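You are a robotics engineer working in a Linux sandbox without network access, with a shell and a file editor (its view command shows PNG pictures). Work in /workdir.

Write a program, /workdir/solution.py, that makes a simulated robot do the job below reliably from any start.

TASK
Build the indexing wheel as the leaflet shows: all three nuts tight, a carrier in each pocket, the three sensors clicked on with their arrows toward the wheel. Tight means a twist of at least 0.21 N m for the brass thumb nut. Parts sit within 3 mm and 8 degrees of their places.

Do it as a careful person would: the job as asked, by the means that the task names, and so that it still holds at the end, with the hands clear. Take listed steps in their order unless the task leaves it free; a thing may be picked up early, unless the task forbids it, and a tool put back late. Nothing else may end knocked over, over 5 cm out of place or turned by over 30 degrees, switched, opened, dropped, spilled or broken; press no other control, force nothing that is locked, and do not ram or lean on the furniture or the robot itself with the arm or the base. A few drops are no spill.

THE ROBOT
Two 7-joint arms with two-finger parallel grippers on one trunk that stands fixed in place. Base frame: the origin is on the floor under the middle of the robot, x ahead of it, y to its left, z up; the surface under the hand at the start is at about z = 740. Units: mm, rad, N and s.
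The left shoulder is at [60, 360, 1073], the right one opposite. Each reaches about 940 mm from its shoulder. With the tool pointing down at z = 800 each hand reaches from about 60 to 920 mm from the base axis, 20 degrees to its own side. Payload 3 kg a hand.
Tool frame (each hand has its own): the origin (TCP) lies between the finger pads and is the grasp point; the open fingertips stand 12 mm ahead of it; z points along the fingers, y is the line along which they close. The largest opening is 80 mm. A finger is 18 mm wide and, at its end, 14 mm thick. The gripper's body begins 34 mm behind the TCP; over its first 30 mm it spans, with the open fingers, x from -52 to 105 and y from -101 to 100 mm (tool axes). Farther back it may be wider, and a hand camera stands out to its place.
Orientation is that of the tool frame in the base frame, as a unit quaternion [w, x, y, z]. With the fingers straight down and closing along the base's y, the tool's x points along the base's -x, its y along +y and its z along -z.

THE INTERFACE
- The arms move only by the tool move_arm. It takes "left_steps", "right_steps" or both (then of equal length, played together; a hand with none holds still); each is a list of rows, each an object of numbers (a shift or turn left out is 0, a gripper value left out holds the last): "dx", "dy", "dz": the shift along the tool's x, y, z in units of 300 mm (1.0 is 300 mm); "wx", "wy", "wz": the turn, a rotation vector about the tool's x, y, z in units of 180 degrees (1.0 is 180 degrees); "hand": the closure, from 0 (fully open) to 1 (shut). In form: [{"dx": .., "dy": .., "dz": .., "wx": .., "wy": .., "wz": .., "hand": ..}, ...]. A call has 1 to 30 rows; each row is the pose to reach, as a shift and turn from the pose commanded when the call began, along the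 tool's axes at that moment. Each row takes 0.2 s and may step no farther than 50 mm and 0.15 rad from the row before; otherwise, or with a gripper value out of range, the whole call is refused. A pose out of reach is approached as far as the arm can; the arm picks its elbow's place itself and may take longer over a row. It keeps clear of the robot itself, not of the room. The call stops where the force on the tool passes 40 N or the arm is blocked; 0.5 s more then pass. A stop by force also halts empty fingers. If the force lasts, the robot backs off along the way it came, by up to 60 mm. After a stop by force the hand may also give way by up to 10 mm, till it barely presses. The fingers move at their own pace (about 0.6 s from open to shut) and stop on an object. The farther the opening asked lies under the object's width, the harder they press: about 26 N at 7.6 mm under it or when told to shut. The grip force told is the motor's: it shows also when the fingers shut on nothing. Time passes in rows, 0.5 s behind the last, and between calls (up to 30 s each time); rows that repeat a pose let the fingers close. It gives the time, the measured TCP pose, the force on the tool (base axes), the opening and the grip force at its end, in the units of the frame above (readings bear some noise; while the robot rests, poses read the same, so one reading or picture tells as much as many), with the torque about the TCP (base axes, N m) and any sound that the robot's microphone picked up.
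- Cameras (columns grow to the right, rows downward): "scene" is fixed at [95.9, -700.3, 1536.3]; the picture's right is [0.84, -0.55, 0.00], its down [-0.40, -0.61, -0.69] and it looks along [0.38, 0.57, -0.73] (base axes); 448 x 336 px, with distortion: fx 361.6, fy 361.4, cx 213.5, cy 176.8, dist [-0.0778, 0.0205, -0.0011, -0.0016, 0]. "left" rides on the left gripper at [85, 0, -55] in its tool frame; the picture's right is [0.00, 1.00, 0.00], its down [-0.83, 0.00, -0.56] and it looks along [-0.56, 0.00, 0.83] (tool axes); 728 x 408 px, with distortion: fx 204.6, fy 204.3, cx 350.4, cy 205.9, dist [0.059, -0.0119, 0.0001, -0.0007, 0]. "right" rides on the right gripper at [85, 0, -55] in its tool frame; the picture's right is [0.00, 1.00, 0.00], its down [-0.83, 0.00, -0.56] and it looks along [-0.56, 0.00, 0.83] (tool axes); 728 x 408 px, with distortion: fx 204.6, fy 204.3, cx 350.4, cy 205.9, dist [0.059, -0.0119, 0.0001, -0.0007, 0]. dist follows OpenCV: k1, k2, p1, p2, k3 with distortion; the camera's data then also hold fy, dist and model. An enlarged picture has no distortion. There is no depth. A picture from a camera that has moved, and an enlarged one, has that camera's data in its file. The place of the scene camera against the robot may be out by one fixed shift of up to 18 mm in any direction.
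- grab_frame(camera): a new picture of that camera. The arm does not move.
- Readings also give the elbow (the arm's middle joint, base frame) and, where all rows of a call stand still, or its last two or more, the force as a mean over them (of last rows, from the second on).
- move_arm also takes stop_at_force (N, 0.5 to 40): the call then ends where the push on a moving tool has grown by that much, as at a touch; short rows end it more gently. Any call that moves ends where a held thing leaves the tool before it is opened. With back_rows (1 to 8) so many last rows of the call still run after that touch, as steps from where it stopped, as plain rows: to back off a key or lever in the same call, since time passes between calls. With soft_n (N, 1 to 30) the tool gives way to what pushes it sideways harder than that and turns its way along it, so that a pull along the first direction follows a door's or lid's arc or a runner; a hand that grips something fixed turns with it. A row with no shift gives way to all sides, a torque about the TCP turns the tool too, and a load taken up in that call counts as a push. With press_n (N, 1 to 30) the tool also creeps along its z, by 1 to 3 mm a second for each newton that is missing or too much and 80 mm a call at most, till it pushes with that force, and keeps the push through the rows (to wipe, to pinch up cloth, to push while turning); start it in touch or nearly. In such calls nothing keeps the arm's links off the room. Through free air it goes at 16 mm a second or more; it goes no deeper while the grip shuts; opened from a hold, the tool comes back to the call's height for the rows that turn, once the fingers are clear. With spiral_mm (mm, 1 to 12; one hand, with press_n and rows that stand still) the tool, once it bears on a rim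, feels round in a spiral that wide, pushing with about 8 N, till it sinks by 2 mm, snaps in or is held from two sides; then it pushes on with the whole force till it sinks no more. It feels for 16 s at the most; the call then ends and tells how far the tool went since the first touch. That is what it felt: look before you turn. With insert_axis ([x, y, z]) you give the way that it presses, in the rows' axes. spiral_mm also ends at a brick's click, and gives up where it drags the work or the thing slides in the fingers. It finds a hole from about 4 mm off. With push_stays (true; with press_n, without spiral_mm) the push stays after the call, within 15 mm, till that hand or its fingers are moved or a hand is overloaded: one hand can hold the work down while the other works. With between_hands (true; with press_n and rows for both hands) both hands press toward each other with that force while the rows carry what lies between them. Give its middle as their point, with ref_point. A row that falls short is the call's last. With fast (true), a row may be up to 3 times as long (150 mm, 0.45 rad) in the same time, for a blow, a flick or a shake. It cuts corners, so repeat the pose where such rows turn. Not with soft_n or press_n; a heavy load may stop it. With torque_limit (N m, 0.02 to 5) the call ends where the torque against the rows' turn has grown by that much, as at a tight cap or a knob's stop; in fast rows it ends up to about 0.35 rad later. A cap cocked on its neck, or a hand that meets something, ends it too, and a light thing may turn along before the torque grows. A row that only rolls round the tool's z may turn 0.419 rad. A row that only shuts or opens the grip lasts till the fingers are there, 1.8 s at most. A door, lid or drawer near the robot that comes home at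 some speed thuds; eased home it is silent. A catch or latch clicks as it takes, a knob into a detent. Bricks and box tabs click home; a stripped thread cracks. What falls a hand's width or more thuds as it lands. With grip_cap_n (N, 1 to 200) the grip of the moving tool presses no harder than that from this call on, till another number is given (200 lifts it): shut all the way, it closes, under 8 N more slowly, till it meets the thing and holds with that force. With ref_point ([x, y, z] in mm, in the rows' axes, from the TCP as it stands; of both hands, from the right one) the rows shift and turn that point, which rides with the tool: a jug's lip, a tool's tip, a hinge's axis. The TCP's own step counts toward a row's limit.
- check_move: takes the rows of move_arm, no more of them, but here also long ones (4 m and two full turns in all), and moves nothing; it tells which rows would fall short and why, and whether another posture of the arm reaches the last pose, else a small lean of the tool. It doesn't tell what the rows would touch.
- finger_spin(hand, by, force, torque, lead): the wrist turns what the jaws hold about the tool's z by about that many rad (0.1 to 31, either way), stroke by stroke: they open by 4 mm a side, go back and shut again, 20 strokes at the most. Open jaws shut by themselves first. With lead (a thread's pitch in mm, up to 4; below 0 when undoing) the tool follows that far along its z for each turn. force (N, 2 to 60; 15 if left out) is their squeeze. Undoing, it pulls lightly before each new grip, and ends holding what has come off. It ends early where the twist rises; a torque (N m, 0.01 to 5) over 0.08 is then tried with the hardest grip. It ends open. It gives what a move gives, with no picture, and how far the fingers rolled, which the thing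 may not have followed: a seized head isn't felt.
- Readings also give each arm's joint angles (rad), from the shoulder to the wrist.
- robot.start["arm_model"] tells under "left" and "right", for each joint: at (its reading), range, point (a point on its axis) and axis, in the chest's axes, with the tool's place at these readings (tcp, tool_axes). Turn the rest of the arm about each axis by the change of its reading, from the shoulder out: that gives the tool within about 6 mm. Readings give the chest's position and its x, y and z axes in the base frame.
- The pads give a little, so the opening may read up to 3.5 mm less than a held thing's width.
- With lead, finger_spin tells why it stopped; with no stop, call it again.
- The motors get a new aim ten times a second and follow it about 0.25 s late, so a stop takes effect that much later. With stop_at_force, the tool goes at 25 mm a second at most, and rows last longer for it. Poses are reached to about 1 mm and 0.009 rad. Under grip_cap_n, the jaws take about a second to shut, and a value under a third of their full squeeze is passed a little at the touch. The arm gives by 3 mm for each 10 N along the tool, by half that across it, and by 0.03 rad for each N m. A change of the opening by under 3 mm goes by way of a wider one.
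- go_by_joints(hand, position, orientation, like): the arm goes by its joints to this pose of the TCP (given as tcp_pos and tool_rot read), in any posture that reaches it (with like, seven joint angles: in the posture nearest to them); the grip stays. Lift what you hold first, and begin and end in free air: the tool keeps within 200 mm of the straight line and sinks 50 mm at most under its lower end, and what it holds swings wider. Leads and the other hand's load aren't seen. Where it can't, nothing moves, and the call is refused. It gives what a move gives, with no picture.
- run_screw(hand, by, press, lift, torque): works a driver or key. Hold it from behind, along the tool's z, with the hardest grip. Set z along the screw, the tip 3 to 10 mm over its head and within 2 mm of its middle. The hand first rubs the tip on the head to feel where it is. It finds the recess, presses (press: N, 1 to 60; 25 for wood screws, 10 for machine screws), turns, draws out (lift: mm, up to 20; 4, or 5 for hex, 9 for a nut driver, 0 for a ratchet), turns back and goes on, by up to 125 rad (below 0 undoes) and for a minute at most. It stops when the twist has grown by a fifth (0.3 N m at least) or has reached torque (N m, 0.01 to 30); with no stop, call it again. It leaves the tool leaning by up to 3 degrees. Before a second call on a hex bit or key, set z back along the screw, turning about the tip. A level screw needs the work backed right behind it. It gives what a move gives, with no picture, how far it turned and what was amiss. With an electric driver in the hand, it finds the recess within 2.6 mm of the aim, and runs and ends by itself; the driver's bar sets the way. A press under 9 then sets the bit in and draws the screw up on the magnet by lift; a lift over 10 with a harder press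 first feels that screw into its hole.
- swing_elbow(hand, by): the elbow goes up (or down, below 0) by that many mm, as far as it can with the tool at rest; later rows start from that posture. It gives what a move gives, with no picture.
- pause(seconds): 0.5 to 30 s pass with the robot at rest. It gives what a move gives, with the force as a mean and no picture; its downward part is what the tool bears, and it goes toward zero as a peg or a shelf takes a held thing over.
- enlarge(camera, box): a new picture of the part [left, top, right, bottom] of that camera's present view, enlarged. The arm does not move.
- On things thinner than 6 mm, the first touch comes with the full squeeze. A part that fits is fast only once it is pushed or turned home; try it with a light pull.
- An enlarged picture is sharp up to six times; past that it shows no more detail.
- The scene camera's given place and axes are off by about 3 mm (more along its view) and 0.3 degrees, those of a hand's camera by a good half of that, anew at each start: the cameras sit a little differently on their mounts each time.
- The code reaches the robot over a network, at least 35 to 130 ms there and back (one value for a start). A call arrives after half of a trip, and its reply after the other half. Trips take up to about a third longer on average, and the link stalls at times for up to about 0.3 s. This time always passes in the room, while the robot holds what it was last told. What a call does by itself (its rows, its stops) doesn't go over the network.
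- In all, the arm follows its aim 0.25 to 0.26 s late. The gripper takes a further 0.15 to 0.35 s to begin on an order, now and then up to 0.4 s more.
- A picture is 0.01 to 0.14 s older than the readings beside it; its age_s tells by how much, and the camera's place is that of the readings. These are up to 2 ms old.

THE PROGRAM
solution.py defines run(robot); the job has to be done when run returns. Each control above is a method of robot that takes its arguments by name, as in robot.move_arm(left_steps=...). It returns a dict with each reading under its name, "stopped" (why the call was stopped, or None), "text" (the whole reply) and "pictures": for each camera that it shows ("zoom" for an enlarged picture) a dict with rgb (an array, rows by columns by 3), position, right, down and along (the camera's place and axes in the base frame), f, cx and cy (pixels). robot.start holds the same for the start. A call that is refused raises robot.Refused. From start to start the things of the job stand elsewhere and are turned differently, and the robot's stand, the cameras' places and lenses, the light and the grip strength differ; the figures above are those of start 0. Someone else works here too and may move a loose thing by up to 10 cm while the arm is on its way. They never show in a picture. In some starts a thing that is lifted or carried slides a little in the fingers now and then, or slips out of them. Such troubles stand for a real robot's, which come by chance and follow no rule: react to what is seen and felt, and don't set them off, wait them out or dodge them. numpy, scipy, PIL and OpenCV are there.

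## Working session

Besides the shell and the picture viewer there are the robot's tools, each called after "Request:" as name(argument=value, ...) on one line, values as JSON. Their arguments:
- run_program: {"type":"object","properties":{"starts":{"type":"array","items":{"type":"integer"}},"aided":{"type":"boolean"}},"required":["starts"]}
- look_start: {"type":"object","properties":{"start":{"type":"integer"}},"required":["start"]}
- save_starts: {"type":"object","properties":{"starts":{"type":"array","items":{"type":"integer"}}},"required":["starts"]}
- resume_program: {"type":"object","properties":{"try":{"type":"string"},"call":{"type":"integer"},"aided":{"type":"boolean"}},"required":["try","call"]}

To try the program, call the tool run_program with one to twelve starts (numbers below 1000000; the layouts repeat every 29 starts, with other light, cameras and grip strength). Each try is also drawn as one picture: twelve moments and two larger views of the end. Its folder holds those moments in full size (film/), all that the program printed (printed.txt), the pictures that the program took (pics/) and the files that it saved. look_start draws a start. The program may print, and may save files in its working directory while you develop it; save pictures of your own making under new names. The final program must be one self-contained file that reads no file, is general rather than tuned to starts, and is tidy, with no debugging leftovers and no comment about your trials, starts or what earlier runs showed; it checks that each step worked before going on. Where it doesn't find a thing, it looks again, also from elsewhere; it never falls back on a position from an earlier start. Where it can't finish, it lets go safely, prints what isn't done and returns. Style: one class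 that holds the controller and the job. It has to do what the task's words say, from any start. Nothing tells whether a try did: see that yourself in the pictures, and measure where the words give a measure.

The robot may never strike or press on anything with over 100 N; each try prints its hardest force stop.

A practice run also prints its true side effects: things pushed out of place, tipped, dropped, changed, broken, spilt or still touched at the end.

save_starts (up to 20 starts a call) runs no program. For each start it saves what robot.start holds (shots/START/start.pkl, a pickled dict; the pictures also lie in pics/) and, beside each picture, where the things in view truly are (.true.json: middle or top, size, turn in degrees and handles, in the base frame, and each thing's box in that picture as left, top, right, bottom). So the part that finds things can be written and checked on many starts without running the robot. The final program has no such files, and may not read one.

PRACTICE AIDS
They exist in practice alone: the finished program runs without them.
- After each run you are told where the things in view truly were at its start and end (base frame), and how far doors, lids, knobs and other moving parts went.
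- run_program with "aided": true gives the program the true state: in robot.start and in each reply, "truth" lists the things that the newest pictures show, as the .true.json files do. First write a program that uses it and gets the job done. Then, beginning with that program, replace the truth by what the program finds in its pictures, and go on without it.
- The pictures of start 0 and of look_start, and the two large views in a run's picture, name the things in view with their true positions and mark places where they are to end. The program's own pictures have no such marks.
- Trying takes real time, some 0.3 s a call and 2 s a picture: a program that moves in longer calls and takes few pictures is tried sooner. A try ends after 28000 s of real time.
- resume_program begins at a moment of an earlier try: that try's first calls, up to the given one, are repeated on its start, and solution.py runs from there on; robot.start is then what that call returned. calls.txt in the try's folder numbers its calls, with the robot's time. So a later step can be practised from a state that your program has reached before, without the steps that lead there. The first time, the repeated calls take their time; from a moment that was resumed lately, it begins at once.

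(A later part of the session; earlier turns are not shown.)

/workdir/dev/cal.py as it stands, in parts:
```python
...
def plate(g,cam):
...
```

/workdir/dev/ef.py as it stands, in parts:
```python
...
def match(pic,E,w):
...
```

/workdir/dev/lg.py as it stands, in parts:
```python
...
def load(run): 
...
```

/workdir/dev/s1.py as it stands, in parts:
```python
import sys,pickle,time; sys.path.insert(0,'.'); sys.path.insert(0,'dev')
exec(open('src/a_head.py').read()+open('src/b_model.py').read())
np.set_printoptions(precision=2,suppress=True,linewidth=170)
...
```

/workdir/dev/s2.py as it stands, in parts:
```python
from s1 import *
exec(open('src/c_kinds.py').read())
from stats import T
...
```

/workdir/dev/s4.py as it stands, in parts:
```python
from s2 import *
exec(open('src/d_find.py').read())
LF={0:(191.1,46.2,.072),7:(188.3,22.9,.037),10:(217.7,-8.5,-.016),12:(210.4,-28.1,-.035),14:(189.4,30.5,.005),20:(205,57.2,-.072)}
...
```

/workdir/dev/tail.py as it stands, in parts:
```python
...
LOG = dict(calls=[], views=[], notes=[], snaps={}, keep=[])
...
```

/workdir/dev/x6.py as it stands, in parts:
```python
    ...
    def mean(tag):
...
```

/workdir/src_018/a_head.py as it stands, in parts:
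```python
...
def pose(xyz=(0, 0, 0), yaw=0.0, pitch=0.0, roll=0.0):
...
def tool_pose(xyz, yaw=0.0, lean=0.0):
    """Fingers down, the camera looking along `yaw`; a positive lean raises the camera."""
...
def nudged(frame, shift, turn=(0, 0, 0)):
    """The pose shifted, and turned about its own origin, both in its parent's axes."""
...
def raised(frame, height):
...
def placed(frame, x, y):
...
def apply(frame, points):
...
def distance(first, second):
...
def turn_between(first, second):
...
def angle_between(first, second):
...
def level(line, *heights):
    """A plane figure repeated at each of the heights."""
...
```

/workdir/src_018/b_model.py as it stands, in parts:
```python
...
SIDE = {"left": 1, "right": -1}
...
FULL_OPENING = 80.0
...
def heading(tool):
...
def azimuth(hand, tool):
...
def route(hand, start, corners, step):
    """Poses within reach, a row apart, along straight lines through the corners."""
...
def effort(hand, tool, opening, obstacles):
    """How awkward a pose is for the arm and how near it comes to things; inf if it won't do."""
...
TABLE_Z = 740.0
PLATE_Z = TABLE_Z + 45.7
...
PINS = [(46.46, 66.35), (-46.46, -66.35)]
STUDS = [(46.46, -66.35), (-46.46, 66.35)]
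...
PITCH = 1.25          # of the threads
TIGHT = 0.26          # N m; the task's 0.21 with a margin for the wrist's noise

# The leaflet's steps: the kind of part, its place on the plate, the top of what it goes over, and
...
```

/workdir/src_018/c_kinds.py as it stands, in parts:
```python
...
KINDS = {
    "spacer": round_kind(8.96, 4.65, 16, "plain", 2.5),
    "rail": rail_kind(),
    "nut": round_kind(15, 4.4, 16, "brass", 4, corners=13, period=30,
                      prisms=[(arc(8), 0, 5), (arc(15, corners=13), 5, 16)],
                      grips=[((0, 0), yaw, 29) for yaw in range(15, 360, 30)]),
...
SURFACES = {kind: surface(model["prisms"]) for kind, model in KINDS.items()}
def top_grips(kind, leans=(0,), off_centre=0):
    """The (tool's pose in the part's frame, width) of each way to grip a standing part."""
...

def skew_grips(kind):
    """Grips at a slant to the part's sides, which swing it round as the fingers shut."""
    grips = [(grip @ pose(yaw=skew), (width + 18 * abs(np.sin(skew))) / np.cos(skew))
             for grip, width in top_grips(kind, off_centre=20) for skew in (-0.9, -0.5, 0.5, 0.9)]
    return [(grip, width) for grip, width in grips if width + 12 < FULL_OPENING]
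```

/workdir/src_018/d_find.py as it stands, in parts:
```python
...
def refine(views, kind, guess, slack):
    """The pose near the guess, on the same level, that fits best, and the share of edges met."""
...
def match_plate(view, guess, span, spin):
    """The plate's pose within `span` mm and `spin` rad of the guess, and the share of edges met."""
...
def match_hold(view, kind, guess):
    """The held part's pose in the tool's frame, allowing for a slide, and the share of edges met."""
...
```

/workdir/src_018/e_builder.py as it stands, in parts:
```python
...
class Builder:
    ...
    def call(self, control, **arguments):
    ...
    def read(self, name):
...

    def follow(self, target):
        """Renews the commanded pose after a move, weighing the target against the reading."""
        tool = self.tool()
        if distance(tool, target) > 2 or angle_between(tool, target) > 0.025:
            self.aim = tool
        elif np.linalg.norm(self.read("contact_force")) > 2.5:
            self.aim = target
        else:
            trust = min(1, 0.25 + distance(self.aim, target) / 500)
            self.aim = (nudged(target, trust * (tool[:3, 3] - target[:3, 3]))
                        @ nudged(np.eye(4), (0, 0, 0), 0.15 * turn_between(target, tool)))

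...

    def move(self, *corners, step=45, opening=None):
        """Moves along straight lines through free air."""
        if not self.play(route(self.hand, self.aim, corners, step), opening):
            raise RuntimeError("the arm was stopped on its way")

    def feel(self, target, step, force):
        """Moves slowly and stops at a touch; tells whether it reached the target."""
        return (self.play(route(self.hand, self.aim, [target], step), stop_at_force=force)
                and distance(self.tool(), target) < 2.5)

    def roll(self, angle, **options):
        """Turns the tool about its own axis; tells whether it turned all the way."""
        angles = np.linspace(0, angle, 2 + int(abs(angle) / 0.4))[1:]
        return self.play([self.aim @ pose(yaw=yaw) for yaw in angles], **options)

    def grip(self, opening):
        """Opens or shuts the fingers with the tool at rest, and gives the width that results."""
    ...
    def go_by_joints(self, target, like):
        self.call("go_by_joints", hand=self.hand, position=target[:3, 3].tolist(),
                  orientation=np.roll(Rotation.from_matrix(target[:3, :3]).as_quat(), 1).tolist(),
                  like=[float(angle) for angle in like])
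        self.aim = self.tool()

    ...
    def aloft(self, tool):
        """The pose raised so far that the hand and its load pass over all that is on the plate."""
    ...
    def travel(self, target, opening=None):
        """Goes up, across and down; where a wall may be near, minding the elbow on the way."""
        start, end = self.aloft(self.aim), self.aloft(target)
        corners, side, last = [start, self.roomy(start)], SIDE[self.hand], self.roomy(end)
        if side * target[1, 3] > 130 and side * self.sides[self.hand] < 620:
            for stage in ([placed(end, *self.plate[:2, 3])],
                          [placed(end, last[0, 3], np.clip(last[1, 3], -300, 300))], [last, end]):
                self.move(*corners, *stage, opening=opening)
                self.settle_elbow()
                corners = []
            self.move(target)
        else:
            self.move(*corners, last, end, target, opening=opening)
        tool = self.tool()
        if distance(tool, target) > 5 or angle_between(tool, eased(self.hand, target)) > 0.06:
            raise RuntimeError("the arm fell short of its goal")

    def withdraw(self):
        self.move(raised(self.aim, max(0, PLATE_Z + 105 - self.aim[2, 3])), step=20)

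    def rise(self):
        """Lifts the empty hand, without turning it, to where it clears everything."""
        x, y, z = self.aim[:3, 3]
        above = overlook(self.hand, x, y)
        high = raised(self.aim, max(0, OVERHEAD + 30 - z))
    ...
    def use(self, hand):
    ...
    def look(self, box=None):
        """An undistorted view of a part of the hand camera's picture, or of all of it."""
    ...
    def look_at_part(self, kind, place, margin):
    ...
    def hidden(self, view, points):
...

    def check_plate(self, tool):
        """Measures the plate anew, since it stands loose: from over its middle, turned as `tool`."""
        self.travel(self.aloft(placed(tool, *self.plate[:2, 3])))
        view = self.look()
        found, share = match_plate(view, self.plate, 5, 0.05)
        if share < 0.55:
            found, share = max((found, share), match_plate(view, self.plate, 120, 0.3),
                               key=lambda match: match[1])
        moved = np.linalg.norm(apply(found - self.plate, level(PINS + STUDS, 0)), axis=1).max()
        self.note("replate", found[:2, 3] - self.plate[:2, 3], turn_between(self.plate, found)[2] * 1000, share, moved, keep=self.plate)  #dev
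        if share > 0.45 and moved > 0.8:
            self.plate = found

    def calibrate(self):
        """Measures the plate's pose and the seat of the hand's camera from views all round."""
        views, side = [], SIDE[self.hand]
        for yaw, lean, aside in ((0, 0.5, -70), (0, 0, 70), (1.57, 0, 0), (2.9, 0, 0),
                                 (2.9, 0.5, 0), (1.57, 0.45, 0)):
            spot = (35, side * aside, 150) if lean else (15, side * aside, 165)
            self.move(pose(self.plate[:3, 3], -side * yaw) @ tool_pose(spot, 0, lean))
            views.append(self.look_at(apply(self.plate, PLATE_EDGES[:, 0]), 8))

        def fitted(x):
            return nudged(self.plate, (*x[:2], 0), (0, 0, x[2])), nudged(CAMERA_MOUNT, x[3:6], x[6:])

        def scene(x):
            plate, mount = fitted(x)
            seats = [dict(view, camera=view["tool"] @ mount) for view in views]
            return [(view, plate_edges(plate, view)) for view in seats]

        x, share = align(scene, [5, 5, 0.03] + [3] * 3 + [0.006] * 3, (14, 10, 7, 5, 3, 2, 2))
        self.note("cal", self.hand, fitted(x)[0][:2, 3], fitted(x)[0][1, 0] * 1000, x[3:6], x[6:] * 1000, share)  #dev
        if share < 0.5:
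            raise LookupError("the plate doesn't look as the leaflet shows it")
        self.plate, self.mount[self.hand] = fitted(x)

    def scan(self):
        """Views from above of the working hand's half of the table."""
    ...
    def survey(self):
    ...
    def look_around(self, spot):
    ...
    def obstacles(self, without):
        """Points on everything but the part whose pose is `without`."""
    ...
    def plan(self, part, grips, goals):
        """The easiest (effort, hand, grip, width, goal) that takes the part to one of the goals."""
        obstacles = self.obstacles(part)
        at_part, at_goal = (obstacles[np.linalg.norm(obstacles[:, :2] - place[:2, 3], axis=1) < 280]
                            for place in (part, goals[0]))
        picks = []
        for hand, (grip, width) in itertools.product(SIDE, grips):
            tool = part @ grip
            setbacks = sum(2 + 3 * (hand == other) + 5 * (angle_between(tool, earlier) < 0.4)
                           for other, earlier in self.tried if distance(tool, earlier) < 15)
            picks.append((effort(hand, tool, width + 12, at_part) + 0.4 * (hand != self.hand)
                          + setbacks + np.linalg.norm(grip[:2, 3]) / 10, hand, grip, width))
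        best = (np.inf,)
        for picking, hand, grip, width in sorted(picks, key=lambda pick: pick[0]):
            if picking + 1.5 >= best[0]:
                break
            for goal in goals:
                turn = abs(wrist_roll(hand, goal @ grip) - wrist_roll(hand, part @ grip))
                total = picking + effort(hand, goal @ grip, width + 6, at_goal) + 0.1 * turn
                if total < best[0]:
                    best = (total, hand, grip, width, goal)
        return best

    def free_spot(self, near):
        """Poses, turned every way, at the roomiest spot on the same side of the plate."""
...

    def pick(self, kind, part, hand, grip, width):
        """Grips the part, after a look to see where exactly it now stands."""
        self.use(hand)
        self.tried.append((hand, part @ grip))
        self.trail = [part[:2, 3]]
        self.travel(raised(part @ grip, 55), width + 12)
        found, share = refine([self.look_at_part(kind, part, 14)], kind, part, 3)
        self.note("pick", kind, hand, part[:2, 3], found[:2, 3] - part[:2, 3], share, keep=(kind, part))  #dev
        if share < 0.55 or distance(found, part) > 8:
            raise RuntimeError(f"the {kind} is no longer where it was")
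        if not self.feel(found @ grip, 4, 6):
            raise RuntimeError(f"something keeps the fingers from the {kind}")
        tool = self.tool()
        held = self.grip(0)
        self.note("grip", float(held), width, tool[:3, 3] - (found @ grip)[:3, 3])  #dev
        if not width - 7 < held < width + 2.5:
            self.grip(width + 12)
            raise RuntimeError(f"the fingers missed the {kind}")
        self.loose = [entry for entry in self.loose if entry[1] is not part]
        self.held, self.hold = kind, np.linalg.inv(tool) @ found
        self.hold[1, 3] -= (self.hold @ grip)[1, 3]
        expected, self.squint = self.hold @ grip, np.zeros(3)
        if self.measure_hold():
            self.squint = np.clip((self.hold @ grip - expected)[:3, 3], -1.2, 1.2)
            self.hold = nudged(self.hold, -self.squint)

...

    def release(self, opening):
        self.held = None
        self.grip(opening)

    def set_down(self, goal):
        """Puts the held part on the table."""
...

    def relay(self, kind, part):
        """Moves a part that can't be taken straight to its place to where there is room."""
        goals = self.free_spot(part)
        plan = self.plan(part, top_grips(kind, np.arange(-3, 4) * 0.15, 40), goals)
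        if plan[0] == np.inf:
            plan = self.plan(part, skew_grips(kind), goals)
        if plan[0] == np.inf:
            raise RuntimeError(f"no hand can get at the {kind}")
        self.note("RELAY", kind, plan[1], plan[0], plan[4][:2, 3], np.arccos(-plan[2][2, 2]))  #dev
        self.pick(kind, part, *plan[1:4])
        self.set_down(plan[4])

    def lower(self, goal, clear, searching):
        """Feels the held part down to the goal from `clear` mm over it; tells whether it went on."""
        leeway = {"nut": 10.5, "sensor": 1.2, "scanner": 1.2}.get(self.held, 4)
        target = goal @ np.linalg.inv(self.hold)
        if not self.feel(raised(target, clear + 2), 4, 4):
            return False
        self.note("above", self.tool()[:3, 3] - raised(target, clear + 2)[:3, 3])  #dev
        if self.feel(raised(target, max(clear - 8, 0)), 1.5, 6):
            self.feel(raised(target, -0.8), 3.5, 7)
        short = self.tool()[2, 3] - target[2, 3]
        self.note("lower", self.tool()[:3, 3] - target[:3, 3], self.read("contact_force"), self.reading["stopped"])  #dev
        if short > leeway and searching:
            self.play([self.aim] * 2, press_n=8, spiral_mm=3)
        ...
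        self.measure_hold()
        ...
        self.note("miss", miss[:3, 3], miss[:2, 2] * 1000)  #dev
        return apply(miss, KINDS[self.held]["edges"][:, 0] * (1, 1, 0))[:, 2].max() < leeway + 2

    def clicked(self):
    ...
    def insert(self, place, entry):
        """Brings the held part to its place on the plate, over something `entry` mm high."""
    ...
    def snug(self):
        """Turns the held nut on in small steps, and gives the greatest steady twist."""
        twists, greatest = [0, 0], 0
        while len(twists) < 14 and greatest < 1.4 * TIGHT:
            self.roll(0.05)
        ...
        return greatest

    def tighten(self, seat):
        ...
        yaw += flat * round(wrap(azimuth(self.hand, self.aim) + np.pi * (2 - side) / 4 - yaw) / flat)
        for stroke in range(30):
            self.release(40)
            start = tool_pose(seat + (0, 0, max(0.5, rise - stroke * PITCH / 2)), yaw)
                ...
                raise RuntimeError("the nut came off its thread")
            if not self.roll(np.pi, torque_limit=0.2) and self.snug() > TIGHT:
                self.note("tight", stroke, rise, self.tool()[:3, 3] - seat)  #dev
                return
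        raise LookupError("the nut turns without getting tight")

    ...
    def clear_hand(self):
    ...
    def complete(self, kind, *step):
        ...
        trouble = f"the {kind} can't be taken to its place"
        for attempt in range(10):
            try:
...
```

```bash
cd /workdir && python3 - <<'E'
import re
p='src/e_builder.py'; s=open(p).read()
def rep(a,b,n=1):
    global s
    assert s.count(a)==n,(s.count(a),a)
    s=s.replace(a,b)
def cut(a,b,new):
    global s
    i=s.index(a); j=s.index(b,i); s=s[:i]+new+s[j:]
cut('    def follow(','    def move(','''    def follow(self, poses, stopped):
        """Keeps track of the commanded pose, around which the tool wobbles by a mm or two."""
        tool = self.tool()
        if "row's line" in str(stopped):
            way = poses[-1][:3, 3] - self.aim[:3, 3]
            row = min(poses, key=lambda row: distance(row, tool))
            self.aim = nudged(row, way * (way @ (tool - row)[:3, 3]) / (way @ way + 1e-9))
        elif stopped or distance(tool, poses[-1]) > 7 or angle_between(tool, poses[-1]) > 0.04:
            self.aim = tool
        else:
            self.aim = poses[-1]

    def play(self, poses, opening=None, **options):
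        """Takes the tool through the poses; tells whether it got there without being stopped."""
        for first in range(0, len(poses), 22):
            batch, rows = poses[first:first + 22], []
            for target in batch:
                row = np.r_[apply(np.linalg.inv(self.aim), target[:3, 3]) / 300,
                            turn_between(self.aim, target) / np.pi]
                rows.append(dict(zip(("dx", "dy", "dz", "wx", "wy", "wz"), row.round(7).tolist())))
            if opening is not None:
                rows[0]["hand"] = float(np.clip(1 - opening / FULL_OPENING, 0, 1))
            stopped = self.call("move_arm", **{f"{self.hand}_steps": rows}, **options)["stopped"]
            self.follow(batch, stopped or "press_n" in options)
            if self.held and (self.read("width") < 5 or "left the tool" in str(stopped)):
                kind, self.held = self.held, None
                self.trail = [(self.trail[0] + self.aim[:2, 3]) / 2, self.aim[:2, 3], self.trail[0]]
                raise RuntimeError(f"the {kind} slipped out of the fingers")
            if stopped:
                return False
        return True

''')
cut('    def feel(','    def roll(','''    def feel(self, target, step, force):
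        """Moves slowly and stops at a touch; tells whether it reached the target."""
        free = self.play(route(self.hand, self.aim, [target], step), stop_at_force=force)
        if free and np.linalg.norm(self.read("contact_force")) < 2.5:
            self.aim = nudged(self.aim, 0.3 * (self.tool() - self.aim)[:3, 3])    # against drift
        return distance(self.tool(), target) < (4 if free else 2)

''')
rep('''                  like=[float(angle) for angle in like])
        self.aim = self.tool()''','''                  like=[float(angle) for angle in like])
        self.follow([target], self.reading["stopped"])''')
rep('if distance(tool, target) > 5 or','if distance(tool, target) > 9 or')
rep('''    def withdraw(self):
        self.move(raised(self.aim, max(0, PLATE_Z + 105 - self.aim[2, 3])), step=20)
''','''    def withdraw(self):
        """Lifts the open hand off a part, slowly at first."""
        height = max(0, PLATE_Z + 105 - self.aim[2, 3])
        clear, top = raised(self.aim, min(height, 21)), raised(self.aim, height)
        self.feel(clear, 3.5, 15)
        self.move(top)
''')
cut('    def check_plate(','    def calibrate(','''    def check_plate(self, tool):
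        """Measures the plate anew, since it stands loose: from over its middle, turned as `tool`."""
        self.travel(self.aloft(placed(tool, *self.plate[:2, 3]) @ pose((15, 0, 0))))
        view, found, share = self.look(), self.plate, 0
        for span, spin in ((0, 0), (5, 0.05), (120, 0.3)):
            if share < 0.65:
                found, share = max((found, share), match_plate(view, self.plate, span, spin),
                                   key=lambda match: match[1])
        moved = np.linalg.norm(apply(found - self.plate, level(PINS + STUDS, 0)), axis=1).max()
        self.note("replate", found[:2, 3] - self.plate[:2, 3], turn_between(self.plate, found)[2] * 1000, share, moved, keep=self.plate)  #dev
        if share > 0.5 and moved > 1:
            self.plate = found

''')
cut('    def pick(','    def release(','''    def reach(self, kind, part, hand, grip, width):
        """Puts the open fingers around the part, after a look; gives the pose that it saw."""
        self.use(hand)
        self.tried.append((hand, part @ grip))
        self.trail = [part[:2, 3]]
        self.travel(raised(part @ grip, 55), width + 12)
        found, share = refine([self.look_at_part(kind, part, 14)], kind, part, 3)
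        self.note("pick", kind, hand, part[:2, 3], found[:2, 3] - part[:2, 3], share, keep=(kind, part))  #dev
        if share < 0.55 or distance(found, part) > 8:
            raise RuntimeError(f"the {kind} is no longer where it was")
        if not (self.feel(raised(found @ grip, 5), 4, 6) and self.feel(found @ grip, 1, 6)):
            raise RuntimeError(f"something keeps the fingers from the {kind}")
        return found

    def pick(self, kind, part, hand, grip, width):
        """Grips the part, and notes how the camera sees it sit while it hasn't yet been moved."""
        found = self.reach(kind, part, hand, grip, width)
        tool = self.tool()
        held = self.grip(0)
        self.note("grip", float(held), width, tool[:3, 3] - (found @ grip)[:3, 3])  #dev
        if not width - 7 < held < width + 2.5:
            self.grip(width + 12)
            raise RuntimeError(f"the fingers missed the {kind}")
        hold = np.linalg.inv(tool) @ found
        hold[1, 3] -= (hold @ grip)[1, 3]    # the fingers centre the part
        self.held, self.hold, self.squint = kind, hold, np.zeros(3)
        if self.measure_hold() and angle_between(hold, self.hold) < 0.1:
            self.squint = np.clip(((self.hold - hold) @ grip)[:3, 3], -1.2, 1.2)
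        self.hold = nudged(self.hold, -self.squint)

    def measure_hold(self):
        """Looks how the part sits in the fingers; tells whether that could be seen."""
        place = self.tool() @ self.hold
        view = self.look_at_part(self.held, place, 10)
        if self.hidden(view, apply(place, KINDS[self.held]["face"])).any():
            return False
        hold, share = match_hold(view, self.held, nudged(self.hold, self.squint))
        self.note("hold", hold[:3, 3] - self.squint - self.hold[:3, 3], Rotation.from_matrix(hold[:3, :3] @ self.hold[:3, :3].T).as_rotvec() * 1000, share, keep=(self.held, self.hold))  #dev
        if share > 0.5:
            self.hold = nudged(hold, -self.squint)
        return share > 0.5

''')
cut('    def relay(','    def lower(','''    def relay(self, kind, part):
        """Moves a part that can't be taken straight to its place to where there is room."""
        goals = self.free_spot(part)
        cost, *grasp, goal = self.plan(part, top_grips(kind, np.arange(-3, 4) * 0.15, 40), goals)
        self.note("RELAY", kind, cost, grasp[0])  #dev
        if cost < np.inf:
            self.pick(kind, part, *grasp)
            return self.set_down(goal)
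        cost, *grasp, goal = self.plan(part, skew_grips(kind), goals)
        if cost == np.inf:
            raise RuntimeError(f"no hand can get at the {kind}")
        self.reach(kind, part, *grasp)
        self.grip(self.grip(0) + 12)

''')
rep('        best = (np.inf,)\n','        best = (np.inf, None, None, None, None)\n')
rep('''        return apply(miss, KINDS[self.held]["edges"][:, 0] * (1, 1, 0))[:, 2].max() < leeway + 2
''','''        return (apply(miss, KINDS[self.held]["edges"][:, 0] * (1, 1, 0))[:, 2].max() < leeway + 2
                and (self.held != "carrier" or np.linalg.norm(miss[:2, 3]) < 1.6))
''')
rep('if not self.feel(raised(target, clear + 2), 4, 4):','if not self.feel(raised(target, clear + 2), 2, 4):')
rep('greatest < 1.4 * TIGHT:','greatest < FIRM:')
rep('''        for stroke in range(30):
''','''        twists = []
        for stroke in range(30):
''')
rep('''            if not self.roll(np.pi, torque_limit=0.2) and self.snug() > TIGHT:
                self.note("tight", stroke, rise, self.tool()[:3, 3] - seat)  #dev
                return
''','''            if not self.roll(np.pi, torque_limit=0.2):
                twists.append(self.snug())
                if twists[-1] > FIRM or sum(twist > TIGHT for twist in twists) > 1:
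                    self.note("tight", stroke, rise, self.tool()[:3, 3] - seat)  #dev
                    return
''')
rep('for attempt in range(10):','for attempt in range(14):')
open(p,'w').write(s)

p='src/b_model.py'; s=open(p).read()
rep('''TIGHT = 0.26          # N m; the task's 0.21 with a margin for the wrist's noise
''','''TIGHT = 0.26          # N m; the task's 0.21 with a margin, if it is felt in two grips
FIRM = 0.34           # N m; a twist that needs to be felt only once
''')
open(p,'w').write(s)

p='src/d_find.py'; s=open(p).read()
open(p,'w').write(s)

p='src/c_kinds.py'; s=open(p).read()
cut('def skew_grips','    return [(grip, width) for grip, width in grips if','''def span(kind, grip):
    """How far apart the fingers have to be to pass the part at this grip."""
    local = apply(np.linalg.inv(grip), SURFACES[kind])
    return 2 * abs(local[abs(local[:, 0]) < 12, 1]).max()


def skew_grips(kind):
    """Grips at a slant to the part's sides, which swing it round as the fingers shut."""
    grips = [grip @ pose(yaw=skew) for grip, _ in top_grips(kind, off_centre=40)
             for skew in (-0.8, -0.5, 0.5, 0.8)]
''')
rep('    return [(grip, width) for grip, width in grips if width + 12 < FULL_OPENING]','    return [(grip, span(kind, grip)) for grip in grips if span(kind, grip) + 12 < FULL_OPENING]')
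open(p,'w').write(s)
E
cat dev/p1.py; python3 - <<'E'
import sys; sys.path.insert(0,'/workdir/dev')
from lg import *
print([(g[:2,3].round().tolist(),round(heading(g),2),round(w)) for g,w in skew_grips('rail')])
E
dev/n.sh 018_start10 '#5 (RELAY|TROUBLE|pick|grip)' 120 | head -40; python3 dev/calls.py 018_start10 right 258 266
```

```text
import sys,time,json,glob,pickle; sys.path.insert(0,'.'); sys.path.insert(0,'dev')
from solution import *
for d in sys.argv[1:]:
    S=pickle.load(open(d+'/log.pkl','rb'))['snaps'][0][1]
    b=Builder.__new__(Builder); P=S['plate']['right'] if isinstance(S['plate'],dict) else S['plate']; P[2,3]=PLATE_Z
    b.plate=P; b.leaflet=S['leaflet']; b.sides=S['sides'] if isinstance(S['sides'],dict) else dict(right=S['sides'][0],left=S['sides'][1])
    b.fitted=[]; b.hand='left'; b.tried=[]; b.loose=S['loose']
    t0=time.time(); o=[]
    for kind,place,entry,slide in STEPS:
        parts=[p for k,p in b.loose if k==kind]
        goals=[P@place@pose((0,0,slide),yaw) for yaw in np.radians(range(0,360,KINDS[kind]["period"] or 15))]
        plan,part=min(((b.plan(p,top_grips(kind),goals),p) for p in parts),key=lambda o:o[0][0])
        if plan[0]==np.inf:
            r=b.plan(part,top_grips(kind,np.arange(-3,4)*.15,40),b.free_spot(part)); r=r if r[0]<np.inf else b.plan(part,skew_grips(kind),b.free_spot(part)); o.append(f'{kind[:4]}:RELAY{r[0]:.0f}{part[:2,3].round()}')
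        else:
            _,h,g,w,G=plan
            o.append(f'{kind[:2]}:{h[0]}{plan[0]:.0f}/{clearances(part@g,w+12,b.obstacles(part)).min():.0f}/{clearances(G@g,w+6,b.obstacles(part)).min():.0f}')
        b.loose=[e for e in b.loose if e[1] is not part]; b.fitted.append((kind,place))
    print(d[-7:],round(time.time()-t0),' '.join(o),flush=True)
[([-7.0, -33.0], np.float64(-1.19), 46), ([-7.0, -33.0], np.float64(-1.49), 39), ([-7.0, -33.0], np.float64(-2.49), 43), ([-7.0, -33.0], np.float64(1.95), 46), ([-7.0, -33.0], np.float64(1.65), 39), ([-7.0, -33.0], np.float64(0.65), 43), ([-2.0, -17.0], np.float64(-1.28), 42), ([-2.0, -17.0], np.float64(-2.28), 43), ([-2.0, -17.0], np.float64(1.86), 42), ([-2.0, -17.0], np.float64(0.86), 43), ([0.0, 0.0], np.float64(-1.07), 46), ([0.0, 0.0], np.float64(-2.07), 44), ([0.0, 0.0], np.float64(2.07), 46), ([0.0, 0.0], np.float64(1.07), 44), ([-2.0, 17.0], np.float64(-0.86), 45), ([-2.0, 17.0], np.float64(-1.86), 44), ([-2.0, 17.0], np.float64(2.28), 45), ([-2.0, 17.0], np.float64(1.28), 44), ([-7.0, 33.0], np.float64(-0.65), 45), ([-7.0, 33.0], np.float64(-1.65), 38), ([-7.0, 33.0], np.float64(-1.95), 46), ([-7.0, 33.0], np.float64(2.49), 45), ([-7.0, 33.0], np.float64(1.49), 38), ([-7.0, 33.0], np.float64(1.19), 46)]
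c254 v66 #5 RELAY rail right 6.77 [ 480. -285.01] 0.00
c259 v67 #5 pick rail right [ 654.37 -103.94] [0.42 0.25] 0.99
c260 v67 #5 TROUBLE something keeps the fingers from the rail [ 659.2 -121.3 762.2]
c264 v68 #5 RELAY rail right 9.18 [ 480. -285.01] 0.00
c265 v68 #5 TROUBLE the arm fell short of its goal [ 650.4 -102.3 811.4]
c269 v69 #5 RELAY rail right 9.28 [ 480. -285.01] 0.00
c272 v70 #5 pick rail right [ 655.3 -103.73] [ 0.04 -0.14] 0.99
c273 v70 #5 TROUBLE something keeps the fingers from the rail [654.2 -87.3 762.1]
c277 v71 #5 RELAY rail left 14.33 [ 480. -285.01] 0.00
c283 v72 #5 pick rail left [ 655.01 -103.57] [ 0.58 -0.09] 0.96
c284 v72 #5 TROUBLE something keeps the fingers from the rail [656.7 -87.6 762.2]
c289 v73 #5 RELAY rail left 15.07 [ 480. -285.01] 0.00
c292 v74 #5 pick rail left [ 653.8 -104.17] [-0.9 -1.36] 0.45
c292 v74 #5 TROUBLE the rail is no longer where it was [ 657.1 -121.6 809.4]
c296 v75 #5 RELAY rail left 16.71 [ 480. -285.01] 0.00
c300 v76 #5 pick rail left [ 654.88 -103.84] [1.53 0.95] 0.97
c301 v76 #5 TROUBLE something keeps the fingers from the rail [ 657.4 -103.1 762.2]
c306 v77 #5 RELAY rail right 21.03 [ 480. -285.01] 0.00
c311 v78 #5 pick rail right [ 656.89 -103.08] [ 0.14 -0.57] 1.00
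c312 v78 #5 TROUBLE something keeps the fingers from the rail [ 653.7 -101. 762. ]
c316 v79 #5 RELAY rail right 22.79 [ 480. -285.01] 0.00
c317 v79 #5 TROUBLE the arm fell short of its goal [652.6 -88.5 811.8]
c321 v80 #5 RELAY rail right 23.38 [ 480. -285.01] 0.00
c324 v81 #5 pick rail right [ 657.18 -103.44] [0.52 0.36] 1.00
c325 v81 #5 TROUBLE something keeps the fingers from the rail [ 661.5 -120. 762.1]
c329 v82 #5 RELAY rail left 28.48 [ 480. -285.01] 0.00
c335 v83 #5 pick rail left [ 657.64 -101.57] [ 0.19 -0.16] 0.95
c337 v83 #5 grip 21.70 34.90 [-0.93 1.71 1.5 ]
c338 v83 #5 TROUBLE the fingers missed the rail [ 660.9 -116.6 756.7]
258 paus  [657.7, -120.7, 810.4] [ 0.35  0.65  0.03  1.84 -0.04  0.65  0.73] [ 302. -272. 1272.] 70.0 
260 move 14 [659.2, -121.3, 762.2] [ 0.35  0.76  0.03  1.8  -0.04  0.58  0.74] [ 318. -262. 1245.] 70.0 stopped in row 14 (right hand): the forc
261 move 7 [659.2, -119.8, 888.4] [ 0.35  0.51  0.03  1.84 -0.03  0.79  0.73] [ 271. -279. 1310.] 70.0 
262 move 6 [657.1, -106.3, 1030.7] [0.27 0.54 0.13 1.38 0.04 1.51 0.38] [ 278. -287. 1305.] 80.0 
263 paus  [657.2, -106.3, 1030.6] [0.27 0.54 0.13 1.38 0.04 1.51 0.38] [ 281. -287. 1304.] 80.0 
265 move 8 [650.4, -102.3, 811.4] [ 0.4   0.65  0.01  1.84 -0.01  0.65  0.95] [ 298. -262. 1274.] 70.0 
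266 move 4 [653.0, -103.5, 888.3] [ 0.4   0.51  0.01  1.84 -0.    0.78  0.95] [ 269. -270. 1309.] 70.0 
```

```bash
cd /workdir && python3 - <<'E'
p='src/e_builder.py'; s=open(p).read()
a='''        hold = np.linalg.inv(tool) @ found
'''
assert s.count(a)==1
s=s.replace(a,'''        self.loose = [entry for entry in self.loose if entry[1] is not part]
'''+a)
open(p,'w').write(s)
E
cat dev/p2.py; cat dev/r1.py; nproc; python3 dev/build.py; python3 dev/p1.py runs/018_start6 runs/018_start10
```

```text
import sys,time,json,glob,pickle; sys.path.insert(0,'.'); sys.path.insert(0,'dev')
from solution import *
from stats import T
print({s:(len(T[s]),[t['centre'][:2] for t in T[s] if 'base' in t['name']]) for s in T})
S=pickle.load(open('runs/012_start10/log.pkl','rb'))['snaps'][5][1]
P=S['plate']['right']; P[2,3]=PLATE_Z
b=Builder.__new__(Builder); b.plate=P; b.leaflet=S['leaflet']; b.sides=dict(right=S['sides'][0],left=S['sides'][1]); b.loose=S['loose']; b.fitted=[(s[0],s[1]) for s in STEPS[:5]]
O=b.obstacles(None); im=np.full((700,800,3),255,np.uint8)
for p in O:
    cv2.circle(im,(int(300-p[1]*1.5),int((880-p[0])*1.5)),1,(int(min(255,(p[2]-740)*2)),0,255-int(min(255,(p[2]-740)*2))),-1)
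cv2.imwrite('v/a.png',im)
part=[p for k,p in b.loose if k=='rail'][0]; O=b.obstacles(part)
R=[]
for h in SIDE:
  for g,w in top_grips('rail',np.arange(-3,4)*.15,40):
    t=part@g; o,s,_=-t[:3,2]@pose(yaw=azimuth(h,t))[:3,:3]
    R.append((round(clearances(t,w+12,O).min(),1),h,round(wrist_roll(h,t),2),round(o,2),round(s,2),round(overreach(h,t)),g[:2,3].round().tolist()))
for r in sorted(R)[::-1][:14]: print(r)
import sys; sys.path.insert(0,'dev')
from lg import *
L=load(sys.argv[1]); ims=[]
for n,i,P in L['keep']:
    if n=='replate' and (len(sys.argv)<3 or str(i) in sys.argv[2:]):
        v=view(L,i); ims.append(draw(v,apply(P,PLATE_EDGES),str(i))); print(v['f'],v['centre'],v['log'].shape)
tile(ims,1 if len(ims)<3 else 2,1.5 if len(ims)<3 else 1)
2
1278 lines
_start6 4 sp:l6/17/8 sp:r7/15/8 sp:r9/10/8 sp:r9/32/8 ra:l9/12/2 rail:RELAY12[ 580. -141.] nu:l8/22/4 nu:r10/30/4 ri:l9/28/2 wh:l9/62/2 wh:l7/inf/9 co:l13/19/2 nut:RELAY6[ 346. -380.] ca:r13/27/2 ca:r13/inf/2 ca:l14/72/2 ca:r14/59/2 se:r6/50/9 se:r13/4/9 sc:r5/54/18
start10 6 sp:l7/15/8 sp:r6/21/8 sp:r8/21/8 sp:l11/4/8 ra:l8/31/2 rail:RELAY9[ 654. -104.] nu:l9/21/4 nu:r9/inf/4 ri:l8/54/2 wh:l9/54/2 wh:l7/41/9 co:l14/51/2 nut:RELAY4[343. 398.] ca:r13/35/2 ca:r13/57/2 ca:r13/57/2 ca:r13/54/2 se:l6/16/9 se:r8/10/9 scan:RELAY10[667.   9.]
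```

```bash
cd /workdir && python3 - <<'E'
import sys; sys.path.insert(0,'/workdir/dev')
from lg import *
out=[]
for r in (2,6,8,11,13):
    L=load(f'018_start{r}'); P0=L['snaps'][0][1]['plate']
    for n,i,P in L['keep']:
        if n=='replate':
            f,sh=match_plate(view(L,i),P0,0,0); out.append([*(f-P0)[:2,3],turn_between(P0,f)[2]*1000,sh])
    o=np.array(out); out=[]; print(r,o.mean(0),o.std(0),abs(o).max(0),o[:,3].min())
E
cat > dev/x7.py <<'E'

def EXPERIMENT(b):
    b.survey(); rng=np.random.default_rng(int(b.plate[0,3]))
    LOG['drops']=[]
    for kind,onplate in (('spacer',0),('carrier',0),('sensor',0),('scanner',0),('nut',0),('carrier',0),('sensor',1),('spacer',1)):
      try:
        parts=[p for k,p in b.loose if k==kind and p[2,3]==TABLE_Z]
        best=(np.inf,)
        for part in parts:
            spot=b.free_spot(part)[0][:3,3] if not onplate else apply(b.plate,(-60,0,0) if kind=='sensor' else (0,55,0))
            for hand in SIDE:
                for grip,w in top_grips(kind):
                    e=effort(hand,part@grip,w+12,b.obstacles(part))+3*(SIDE[hand]*part[1,3]<0)
                    if e<best[0]: best=(e,part,hand,grip,w,spot)
        e,part,hand,grip,w,spot=best
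        b.pick(kind,part,hand,grip,w)
        az=azimuth(hand,pose(spot)); h={'carrier':52,'nut':70}.get(kind,36)+25*onplate
        b.travel(tool_pose(spot+(0,0,150),az,0.3))
        b.move(tool_pose(spot+(0,0,150),az,0.95),tool_pose(spot+(0,0,h),az,0.95))
        b.release(70); b.move(raised(b.aim,150))
        b.note('dropped',kind,spot,np.arccos(-b.tool()[2,2]))
        b.look_around(spot[:2]); LOG['drops'].append((kind,spot,len(LOG['views'])-1))
        b.loose.append((kind,pose(spot+(0,0,.01))))
      except RuntimeError as e: b.note('TROUBLE',e); b.clear_hand()
    b.loose=[e for e in b.loose if e[1][2,3]==TABLE_Z]
    for hand in sorted(SIDE,key=lambda h:h!=b.hand): b.use(hand); b.scan()
    b.snapshot()
E
python3 dev/build.py exp=dev/x7.py
```

```text
2 [-0.18 -0.11 -0.68  0.81] [0.33 0.34 2.7  0.08] [0.7  1.01 4.95 0.95] 0.639344262295082
6 [-0.11 -0.15  0.39  0.82] [0.21 0.33 2.57 0.09] [0.52 0.83 5.35 0.94] 0.6863905325443787
8 [-0.83  0.92 -0.11  0.79] [0.84 0.78 1.39 0.08] [2.01 1.99 4.05 0.96] 0.6470588235294118
11 [-0.18 -0.05 -4.02  0.8 ] [0.44 0.36 3.8  0.08] [1.15 1.16 9.62 0.95] 0.6346153846153846
13 [-0.01 -0.26  0.86  0.82] [0.22 0.33 1.1  0.06] [0.51 0.91 2.82 0.95] 0.6878612716763006
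1305 lines
```

Request:
run_program(starts=[0,11,7,9,20,26])

```text
start 0: the program ran to its end; ended at 266 s after 176 calls; force stops 0; side effects: none; picture: runs/022_start0/film.png
truly, at the start (base frame, mm): white spacer middle [320.0, 278.0, 748.0], turned 74.0 degrees; white spacer middle [399.0, 444.0, 748.0], turned 84.0 degrees; white spacer middle [341.0, -154.0, 748.0], turned 139.0 degrees; white spacer middle [279.0, 319.0, 748.0], turned 119.0 degrees; curved guide rail middle [430.0, -167.0, 745.0], turned 139.0 degrees; curved guide rail middle [420.0, 260.0, 745.0], turned -176.0 degrees; green thrust ring middle [291.0, -59.0, 745.0], turned 26.0 degrees; purple star wheel middle [521.0, 226.0, 748.0], turned 175.0 degrees; purple star wheel middle [526.0, 417.0, 748.0], turned 37.0 degrees; steel clamp collar middle [398.0, 365.0, 744.0], turned -117.0 degrees; white test carrier middle [457.0, -285.0, 763.0], turned 7.0 degrees; white test carrier middle [340.0, -414.0, 763.0], turned -157.0 degrees; white test carrier middle [664.0, -369.0, 763.0], turned -152.0 degrees; white test carrier middle [510.0, -437.0, 763.0], turned -42.0 degrees; brass thumb nut middle [303.0, -224.0, 748.0], turned -178.0 degrees; brass thumb nut middle [318.0, 209.0, 748.0], turned -79.0 degrees
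truly, at the end (base frame, mm): white spacer middle [320.0, 278.0, 748.0], turned 74.0 degrees; white spacer middle [399.0, 444.0, 748.0], turned 84.0 degrees; white spacer middle [549.0, -206.0, 748.0], turned 126.0 degrees; white spacer middle [279.0, 319.0, 748.0], turned 119.0 degrees; curved guide rail middle [379.0, -132.0, 745.0], turned 139.0 degrees; curved guide rail middle [419.0, 260.0, 745.0], turned -175.0 degrees; green thrust ring middle [291.0, -59.0, 745.0], turned 26.0 degrees; purple star wheel middle [521.0, 226.0, 748.0], turned 175.0 degrees; purple star wheel middle [526.0, 417.0, 748.0], turned 37.0 degrees; steel clamp collar middle [398.0, 365.0, 744.0], turned -117.0 degrees; white test carrier middle [474.0, -318.0, 758.0], turned -89.0 degrees; white test carrier middle [340.0, -414.0, 763.0], turned -157.0 degrees; white test carrier middle [664.0, -369.0, 763.0], turned -152.0 degrees; white test carrier middle [488.0, -238.0, 758.0], turned -76.0 degrees; brass thumb nut middle [303.0, -224.0, 748.0], turned -178.0 degrees; brass thumb nut middle [341.0, 352.0, 754.0], turned -147.0 degrees
call last):
  File "solution.py", line 1270, in run
    EXPERIMENT(b) if "EXPERIMENT" in globals() else b.build()
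    ~~~~~~~~~~^^^
  File "solution.py", line 1293, in EXPERIMENT
    e,part,hand,grip,w,spot=best
    ^^^^^^^^^^^^^^^^^^^^^^^
ValueError: not enough values to unpack (expected 6, got 1)

fitted 0 sim 266 real 357 ['#0REMARK', '#0TROUBLE', '#0REMARK', '#0REMARK', '#0CRASH']

start 11: the program ran to its end; ended at 392 s after 247 calls; force stops 1, the hardest at 41 N; side effects: none; picture: runs/022_start11/film.png
truly, at the start (base frame, mm): white spacer middle [398.0, -251.0, 748.0], turned 105.0 degrees; white spacer middle [335.0, 358.0, 748.0], turned -99.0 degrees; white spacer middle [345.0, 60.0, 748.0], turned 110.0 degrees; white spacer middle [382.0, 371.0, 748.0], turned 74.0 degrees; curved guide rail middle [603.0, -188.0, 745.0], turned -9.0 degrees; curved guide rail middle [402.0, 211.0, 745.0], turned 94.0 degrees; green thrust ring middle [386.0, 317.0, 745.0], turned -90.0 degrees; purple star wheel middle [595.0, 210.0, 748.0], turned -70.0 degrees; purple star wheel middle [523.0, 362.0, 748.0], turned 76.0 degrees; steel clamp collar middle [647.0, 350.0, 744.0], turned 138.0 degrees; white test carrier middle [422.0, -178.0, 763.0], turned 11.0 degrees; white test carrier middle [558.0, -295.0, 763.0], turned 27.0 degrees; white test carrier middle [522.0, -443.0, 763.0], turned 121.0 degrees; white test carrier middle [362.0, -421.0, 763.0], turned 43.0 degrees; brass thumb nut middle [306.0, 13.0, 748.0], turned -180.0 degrees; brass thumb nut middle [283.0, 86.0, 748.0], turned -176.0 degrees
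truly, at the end (base frame, mm): white spacer middle [411.0, -288.0, 748.0], turned 51.0 degrees; white spacer middle [335.0, 358.0, 748.0], turned -99.0 degrees; white spacer middle [345.0, 60.0, 748.0], turned 110.0 degrees; white spacer middle [498.0, 72.0, 812.0], turned -128.0 degrees; curved guide rail middle [603.0, -188.0, 745.0], turned -9.0 degrees; curved guide rail middle [402.0, 211.0, 745.0], turned 94.0 degrees; green thrust ring middle [386.0, 317.0, 745.0], turned -90.0 degrees; purple star wheel middle [595.0, 210.0, 748.0], turned -70.0 degrees; purple star wheel middle [523.0, 362.0, 748.0], turned 76.0 degrees; steel clamp collar middle [647.0, 350.0, 744.0], turned 138.0 degrees; white test carrier middle [454.0, -159.0, 758.0], turned -67.0 degrees; white test carrier middle [561.0, -296.0, 763.0], turned 27.0 degrees; white test carrier middle [522.0, -443.0, 763.0], turned 121.0 degrees; white test carrier middle [525.0, -178.0, 758.0], turned 137.0 degrees; brass thumb nut middle [306.0, 13.0, 748.0], turned -180.0 degrees; brass thumb nut middle [302.0, 308.0, 748.0], turned 138.0 degrees
fitted 0 sim 391 real 564 ['#0REMARK', '#0TROUBLE']

start 7: the program ran to its end; ended at 376 s after 252 calls; force stops 2, the hardest at 40 N; side effects: none; picture: runs/022_start7/film.png
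truly, at the start (base frame, mm): white spacer middle [602.0, -300.0, 748.0], turned 21.0 degrees; white spacer middle [485.0, 244.0, 748.0], turned 141.0 degrees; white spacer middle [353.0, -184.0, 748.0], turned -2.0 degrees; white spacer middle [348.0, -116.0, 748.0], turned 41.0 degrees; curved guide rail middle [456.0, -174.0, 745.0], turned -75.0 degrees; curved guide rail middle [398.0, 302.0, 745.0], turned -173.0 degrees; green thrust ring middle [369.0, 166.0, 745.0], turned 152.0 degrees; purple star wheel middle [595.0, 210.0, 748.0], turned -70.0 degrees; purple star wheel middle [566.0, 424.0, 748.0], turned 148.0 degrees; steel clamp collar middle [379.0, 441.0, 744.0], turned -65.0 degrees; white test carrier middle [297.0, -137.0, 763.0], turned 165.0 degrees; white test carrier middle [410.0, -454.0, 763.0], turned 120.0 degrees; white test carrier middle [601.0, -200.0, 763.0], turned -15.0 degrees; white test carrier middle [479.0, -249.0, 763.0], turned -89.0 degrees; brass thumb nut middle [300.0, -363.0, 748.0], turned -172.0 degrees; brass thumb nut middle [292.0, 359.0, 748.0], turned -91.0 degrees
truly, at the end (base frame, mm): white spacer middle [602.0, -300.0, 748.0], turned 21.0 degrees; white spacer middle [485.0, 244.0, 748.0], turned 141.0 degrees; white spacer middle [416.0, -338.0, 748.0], turned -70.0 degrees; white spacer middle [488.0, 63.0, 816.0], turned 25.0 degrees; curved guide rail middle [456.0, -174.0, 745.0], turned -75.0 degrees; curved guide rail middle [373.0, 307.0, 745.0], turned -143.0 degrees; green thrust ring middle [369.0, 166.0, 745.0], turned 152.0 degrees; purple star wheel middle [595.0, 210.0, 748.0], turned -70.0 degrees; purple star wheel middle [566.0, 424.0, 748.0], turned 148.0 degrees; steel clamp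 collar middle [379.0, 441.0, 744.0], turned -65.0 degrees; white test carrier middle [573.0, -267.0, 758.0], turned 97.0 degrees; white test carrier middle [555.0, -150.0, 795.0], turned 166.0 degrees; white test carrier middle [601.0, -200.0, 763.0], turned -15.0 degrees; white test carrier middle [480.0, -247.0, 763.0], turned -88.0 degrees; brass thumb nut middle [300.0, -363.0, 748.0], turned -172.0 degrees; brass thumb nut middle [292.0, 359.0, 748.0], turned -91.0 degrees
fitted 0 sim 376 real 558 ['#0REMARK', '#0TROUBLE', '#0REMARK', '#0TROUBLE']

start 9: the program ran to its end; ended at 387 s after 258 calls; force stops 2, the hardest at 40 N; side effects: none; picture: runs/022_start9/film.png
truly, at the start (base frame, mm): white spacer middle [525.0, -358.0, 748.0], turned -119.0 degrees; white spacer middle [293.0, 148.0, 748.0], turned 157.0 degrees; white spacer middle [293.0, -215.0, 748.0], turned -82.0 degrees; white spacer middle [468.0, 194.0, 748.0], turned -125.0 degrees; curved guide rail middle [400.0, -151.0, 745.0], turned -81.0 degrees; curved guide rail middle [348.0, 117.0, 745.0], turned 1.0 degrees; green thrust ring middle [288.0, 33.0, 745.0], turned -139.0 degrees; purple star wheel middle [594.0, 214.0, 748.0], turned -64.0 degrees; purple star wheel middle [642.0, 418.0, 748.0], turned -162.0 degrees; steel clamp collar middle [322.0, 266.0, 744.0], turned 151.0 degrees; white test carrier middle [594.0, -409.0, 763.0], turned 160.0 degrees; white test carrier middle [314.0, -291.0, 763.0], turned 128.0 degrees; white test carrier middle [337.0, -48.0, 763.0], turned -91.0 degrees; white test carrier middle [588.0, -219.0, 763.0], turned -100.0 degrees; brass thumb nut middle [407.0, -264.0, 748.0], turned -103.0 degrees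; brass thumb nut middle [413.0, 298.0, 748.0], turned 15.0 degrees
truly, at the end (base frame, mm): white spacer middle [525.0, -358.0, 748.0], turned -119.0 degrees; white spacer middle [293.0, -215.0, 748.0], turned -82.0 degrees; white spacer middle [498.0, 110.0, 794.0], turned -172.0 degrees; curved guide rail middle [400.0, -151.0, 745.0], turned -81.0 degrees; curved guide rail middle [348.0, 117.0, 745.0], turned 1.0 degrees; green thrust ring middle [288.0, 33.0, 745.0], turned -139.0 degrees; purple star wheel middle [594.0, 214.0, 748.0], turned -64.0 degrees; purple star wheel middle [642.0, 418.0, 748.0], turned -162.0 degrees; steel clamp collar middle [322.0, 266.0, 744.0], turned 151.0 degrees; white test carrier middle [479.0, -241.0, 783.0], turned 102.0 degrees; white test carrier middle [314.0, -291.0, 763.0], turned 128.0 degrees; white test carrier middle [312.0, -101.0, 758.0], turned -21.0 degrees; white test carrier middle [604.0, -214.0, 763.0], turned -99.0 degrees; brass thumb nut middle [407.0, -264.0, 748.0], turned -103.0 degrees; brass thumb nut middle [334.0, 314.0, 748.0], turned 96.0 degrees; brass thumb nut middle [408.0, 479.0, 748.0], turned -133.0 degrees
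fitted 0 sim 387 real 545 ['#0REMARK', '#0TROUBLE', '#0REMARK', '#0TROUBLE', '#0REMARK', '#0TROUBLE']

start 20: the program ran to its end; ended at 351 s after 241 calls; force stops 0; side effects: none; picture: runs/022_start20/film.png
truly, at the start (base frame, mm): white spacer middle [395.0, 51.0, 748.0], turned -31.0 degrees; white spacer middle [356.0, 299.0, 748.0], turned -26.0 degrees; white spacer middle [480.0, -197.0, 748.0], turned 42.0 degrees; white spacer middle [377.0, -79.0, 748.0], turned 41.0 degrees; curved guide rail middle [488.0, -134.0, 745.0], turned 94.0 degrees; curved guide rail middle [394.0, 141.0, 745.0], turned -177.0 degrees; green thrust ring middle [449.0, 283.0, 745.0], turned 100.0 degrees; purple star wheel middle [635.0, 238.0, 748.0], turned -57.0 degrees; purple star wheel middle [703.0, 420.0, 748.0], turned 16.0 degrees; steel clamp collar middle [491.0, 376.0, 744.0], turned -135.0 degrees; white test carrier middle [844.0, -321.0, 763.0], turned -152.0 degrees; white test carrier middle [541.0, -318.0, 763.0], turned 162.0 degrees; white test carrier middle [690.0, -153.0, 763.0], turned -9.0 degrees; white test carrier middle [598.0, -173.0, 763.0], turned -120.0 degrees; brass thumb nut middle [362.0, -173.0, 748.0], turned -49.0 degrees; brass thumb nut middle [461.0, 171.0, 748.0], turned -177.0 degrees
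truly, at the end (base frame, mm): white spacer middle [395.0, 51.0, 748.0], turned -31.0 degrees; white spacer middle [571.0, 412.0, 748.0], turned -43.0 degrees; white spacer middle [480.0, -197.0, 748.0], turned 42.0 degrees; white spacer middle [542.0, 64.0, 816.0], turned 45.0 degrees; curved guide rail middle [488.0, -134.0, 745.0], turned 94.0 degrees; curved guide rail middle [394.0, 141.0, 745.0], turned -177.0 degrees; green thrust ring middle [449.0, 283.0, 745.0], turned 100.0 degrees; purple star wheel middle [635.0, 238.0, 748.0], turned -57.0 degrees; purple star wheel middle [703.0, 420.0, 748.0], turned 16.0 degrees; steel clamp collar middle [491.0, 376.0, 744.0], turned -135.0 degrees; white test carrier middle [844.0, -321.0, 763.0], turned -152.0 degrees; white test carrier middle [646.0, -344.0, 758.0], turned 89.0 degrees; white test carrier middle [690.0, -153.0, 763.0], turned -9.0 degrees; white test carrier middle [630.0, -210.0, 763.0], turned -121.0 degrees; brass thumb nut middle [330.0, -291.0, 748.0], turned 127.0 degrees; brass thumb nut middle [461.0, 171.0, 748.0], turned -177.0 degrees
fitted 0 sim 351 real 477 ['#0REMARK', '#0TROUBLE']

start 26: the program ran to its end; ended at 368 s after 233 calls; force stops 1, the hardest at 40 N; side effects: none; picture: runs/022_start26/film.png
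truly, at the start (base frame, mm): white spacer middle [330.0, -233.0, 748.0], turned 98.0 degrees; white spacer middle [287.0, 111.0, 748.0], turned 32.0 degrees; white spacer middle [443.0, -241.0, 748.0], turned 41.0 degrees; white spacer middle [352.0, -9.0, 748.0], turned 116.0 degrees; curved guide rail middle [526.0, -183.0, 745.0], turned -142.0 degrees; curved guide rail middle [373.0, 162.0, 745.0], turned 88.0 degrees; green thrust ring middle [358.0, 354.0, 745.0], turned 26.0 degrees; purple star wheel middle [601.0, 213.0, 748.0], turned -87.0 degrees; purple star wheel middle [565.0, 428.0, 748.0], turned 29.0 degrees; steel clamp collar middle [687.0, 343.0, 744.0], turned -111.0 degrees; white test carrier middle [484.0, -412.0, 763.0], turned 120.0 degrees; white test carrier middle [395.0, -179.0, 763.0], turned -79.0 degrees; white test carrier middle [324.0, -114.0, 763.0], turned -122.0 degrees; white test carrier middle [371.0, -335.0, 763.0], turned 126.0 degrees; brass thumb nut middle [688.0, -216.0, 748.0], turned -138.0 degrees; brass thumb nut middle [409.0, 482.0, 748.0], turned 147.0 degrees
truly, at the end (base frame, mm): white spacer middle [513.0, -314.0, 748.0], turned 96.0 degrees; white spacer middle [512.0, 59.0, 794.0], turned 29.0 degrees; white spacer middle [443.0, -241.0, 748.0], turned 41.0 degrees; white spacer middle [352.0, -9.0, 748.0], turned 116.0 degrees; curved guide rail middle [526.0, -183.0, 745.0], turned -142.0 degrees; curved guide rail middle [373.0, 162.0, 745.0], turned 88.0 degrees; green thrust ring middle [358.0, 354.0, 745.0], turned 26.0 degrees; purple star wheel middle [601.0, 213.0, 748.0], turned -87.0 degrees; purple star wheel middle [565.0, 428.0, 748.0], turned 29.0 degrees; steel clamp collar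 middle [687.0, 343.0, 744.0], turned -111.0 degrees; white test carrier middle [484.0, -412.0, 763.0], turned 120.0 degrees; white test carrier middle [395.0, -179.0, 763.0], turned -79.0 degrees; white test carrier middle [450.0, -150.0, 763.0], turned -137.0 degrees; white test carrier middle [447.0, -329.0, 758.0], turned 95.0 degrees; brass thumb nut middle [403.0, -279.0, 748.0], turned 170.0 degrees; brass thumb nut middle [409.0, 482.0, 748.0], turned 147.0 degrees
fitted 0 sim 368 real 546 ['#0REMARK', '#0REMARK', '#0TROUBLE']
```

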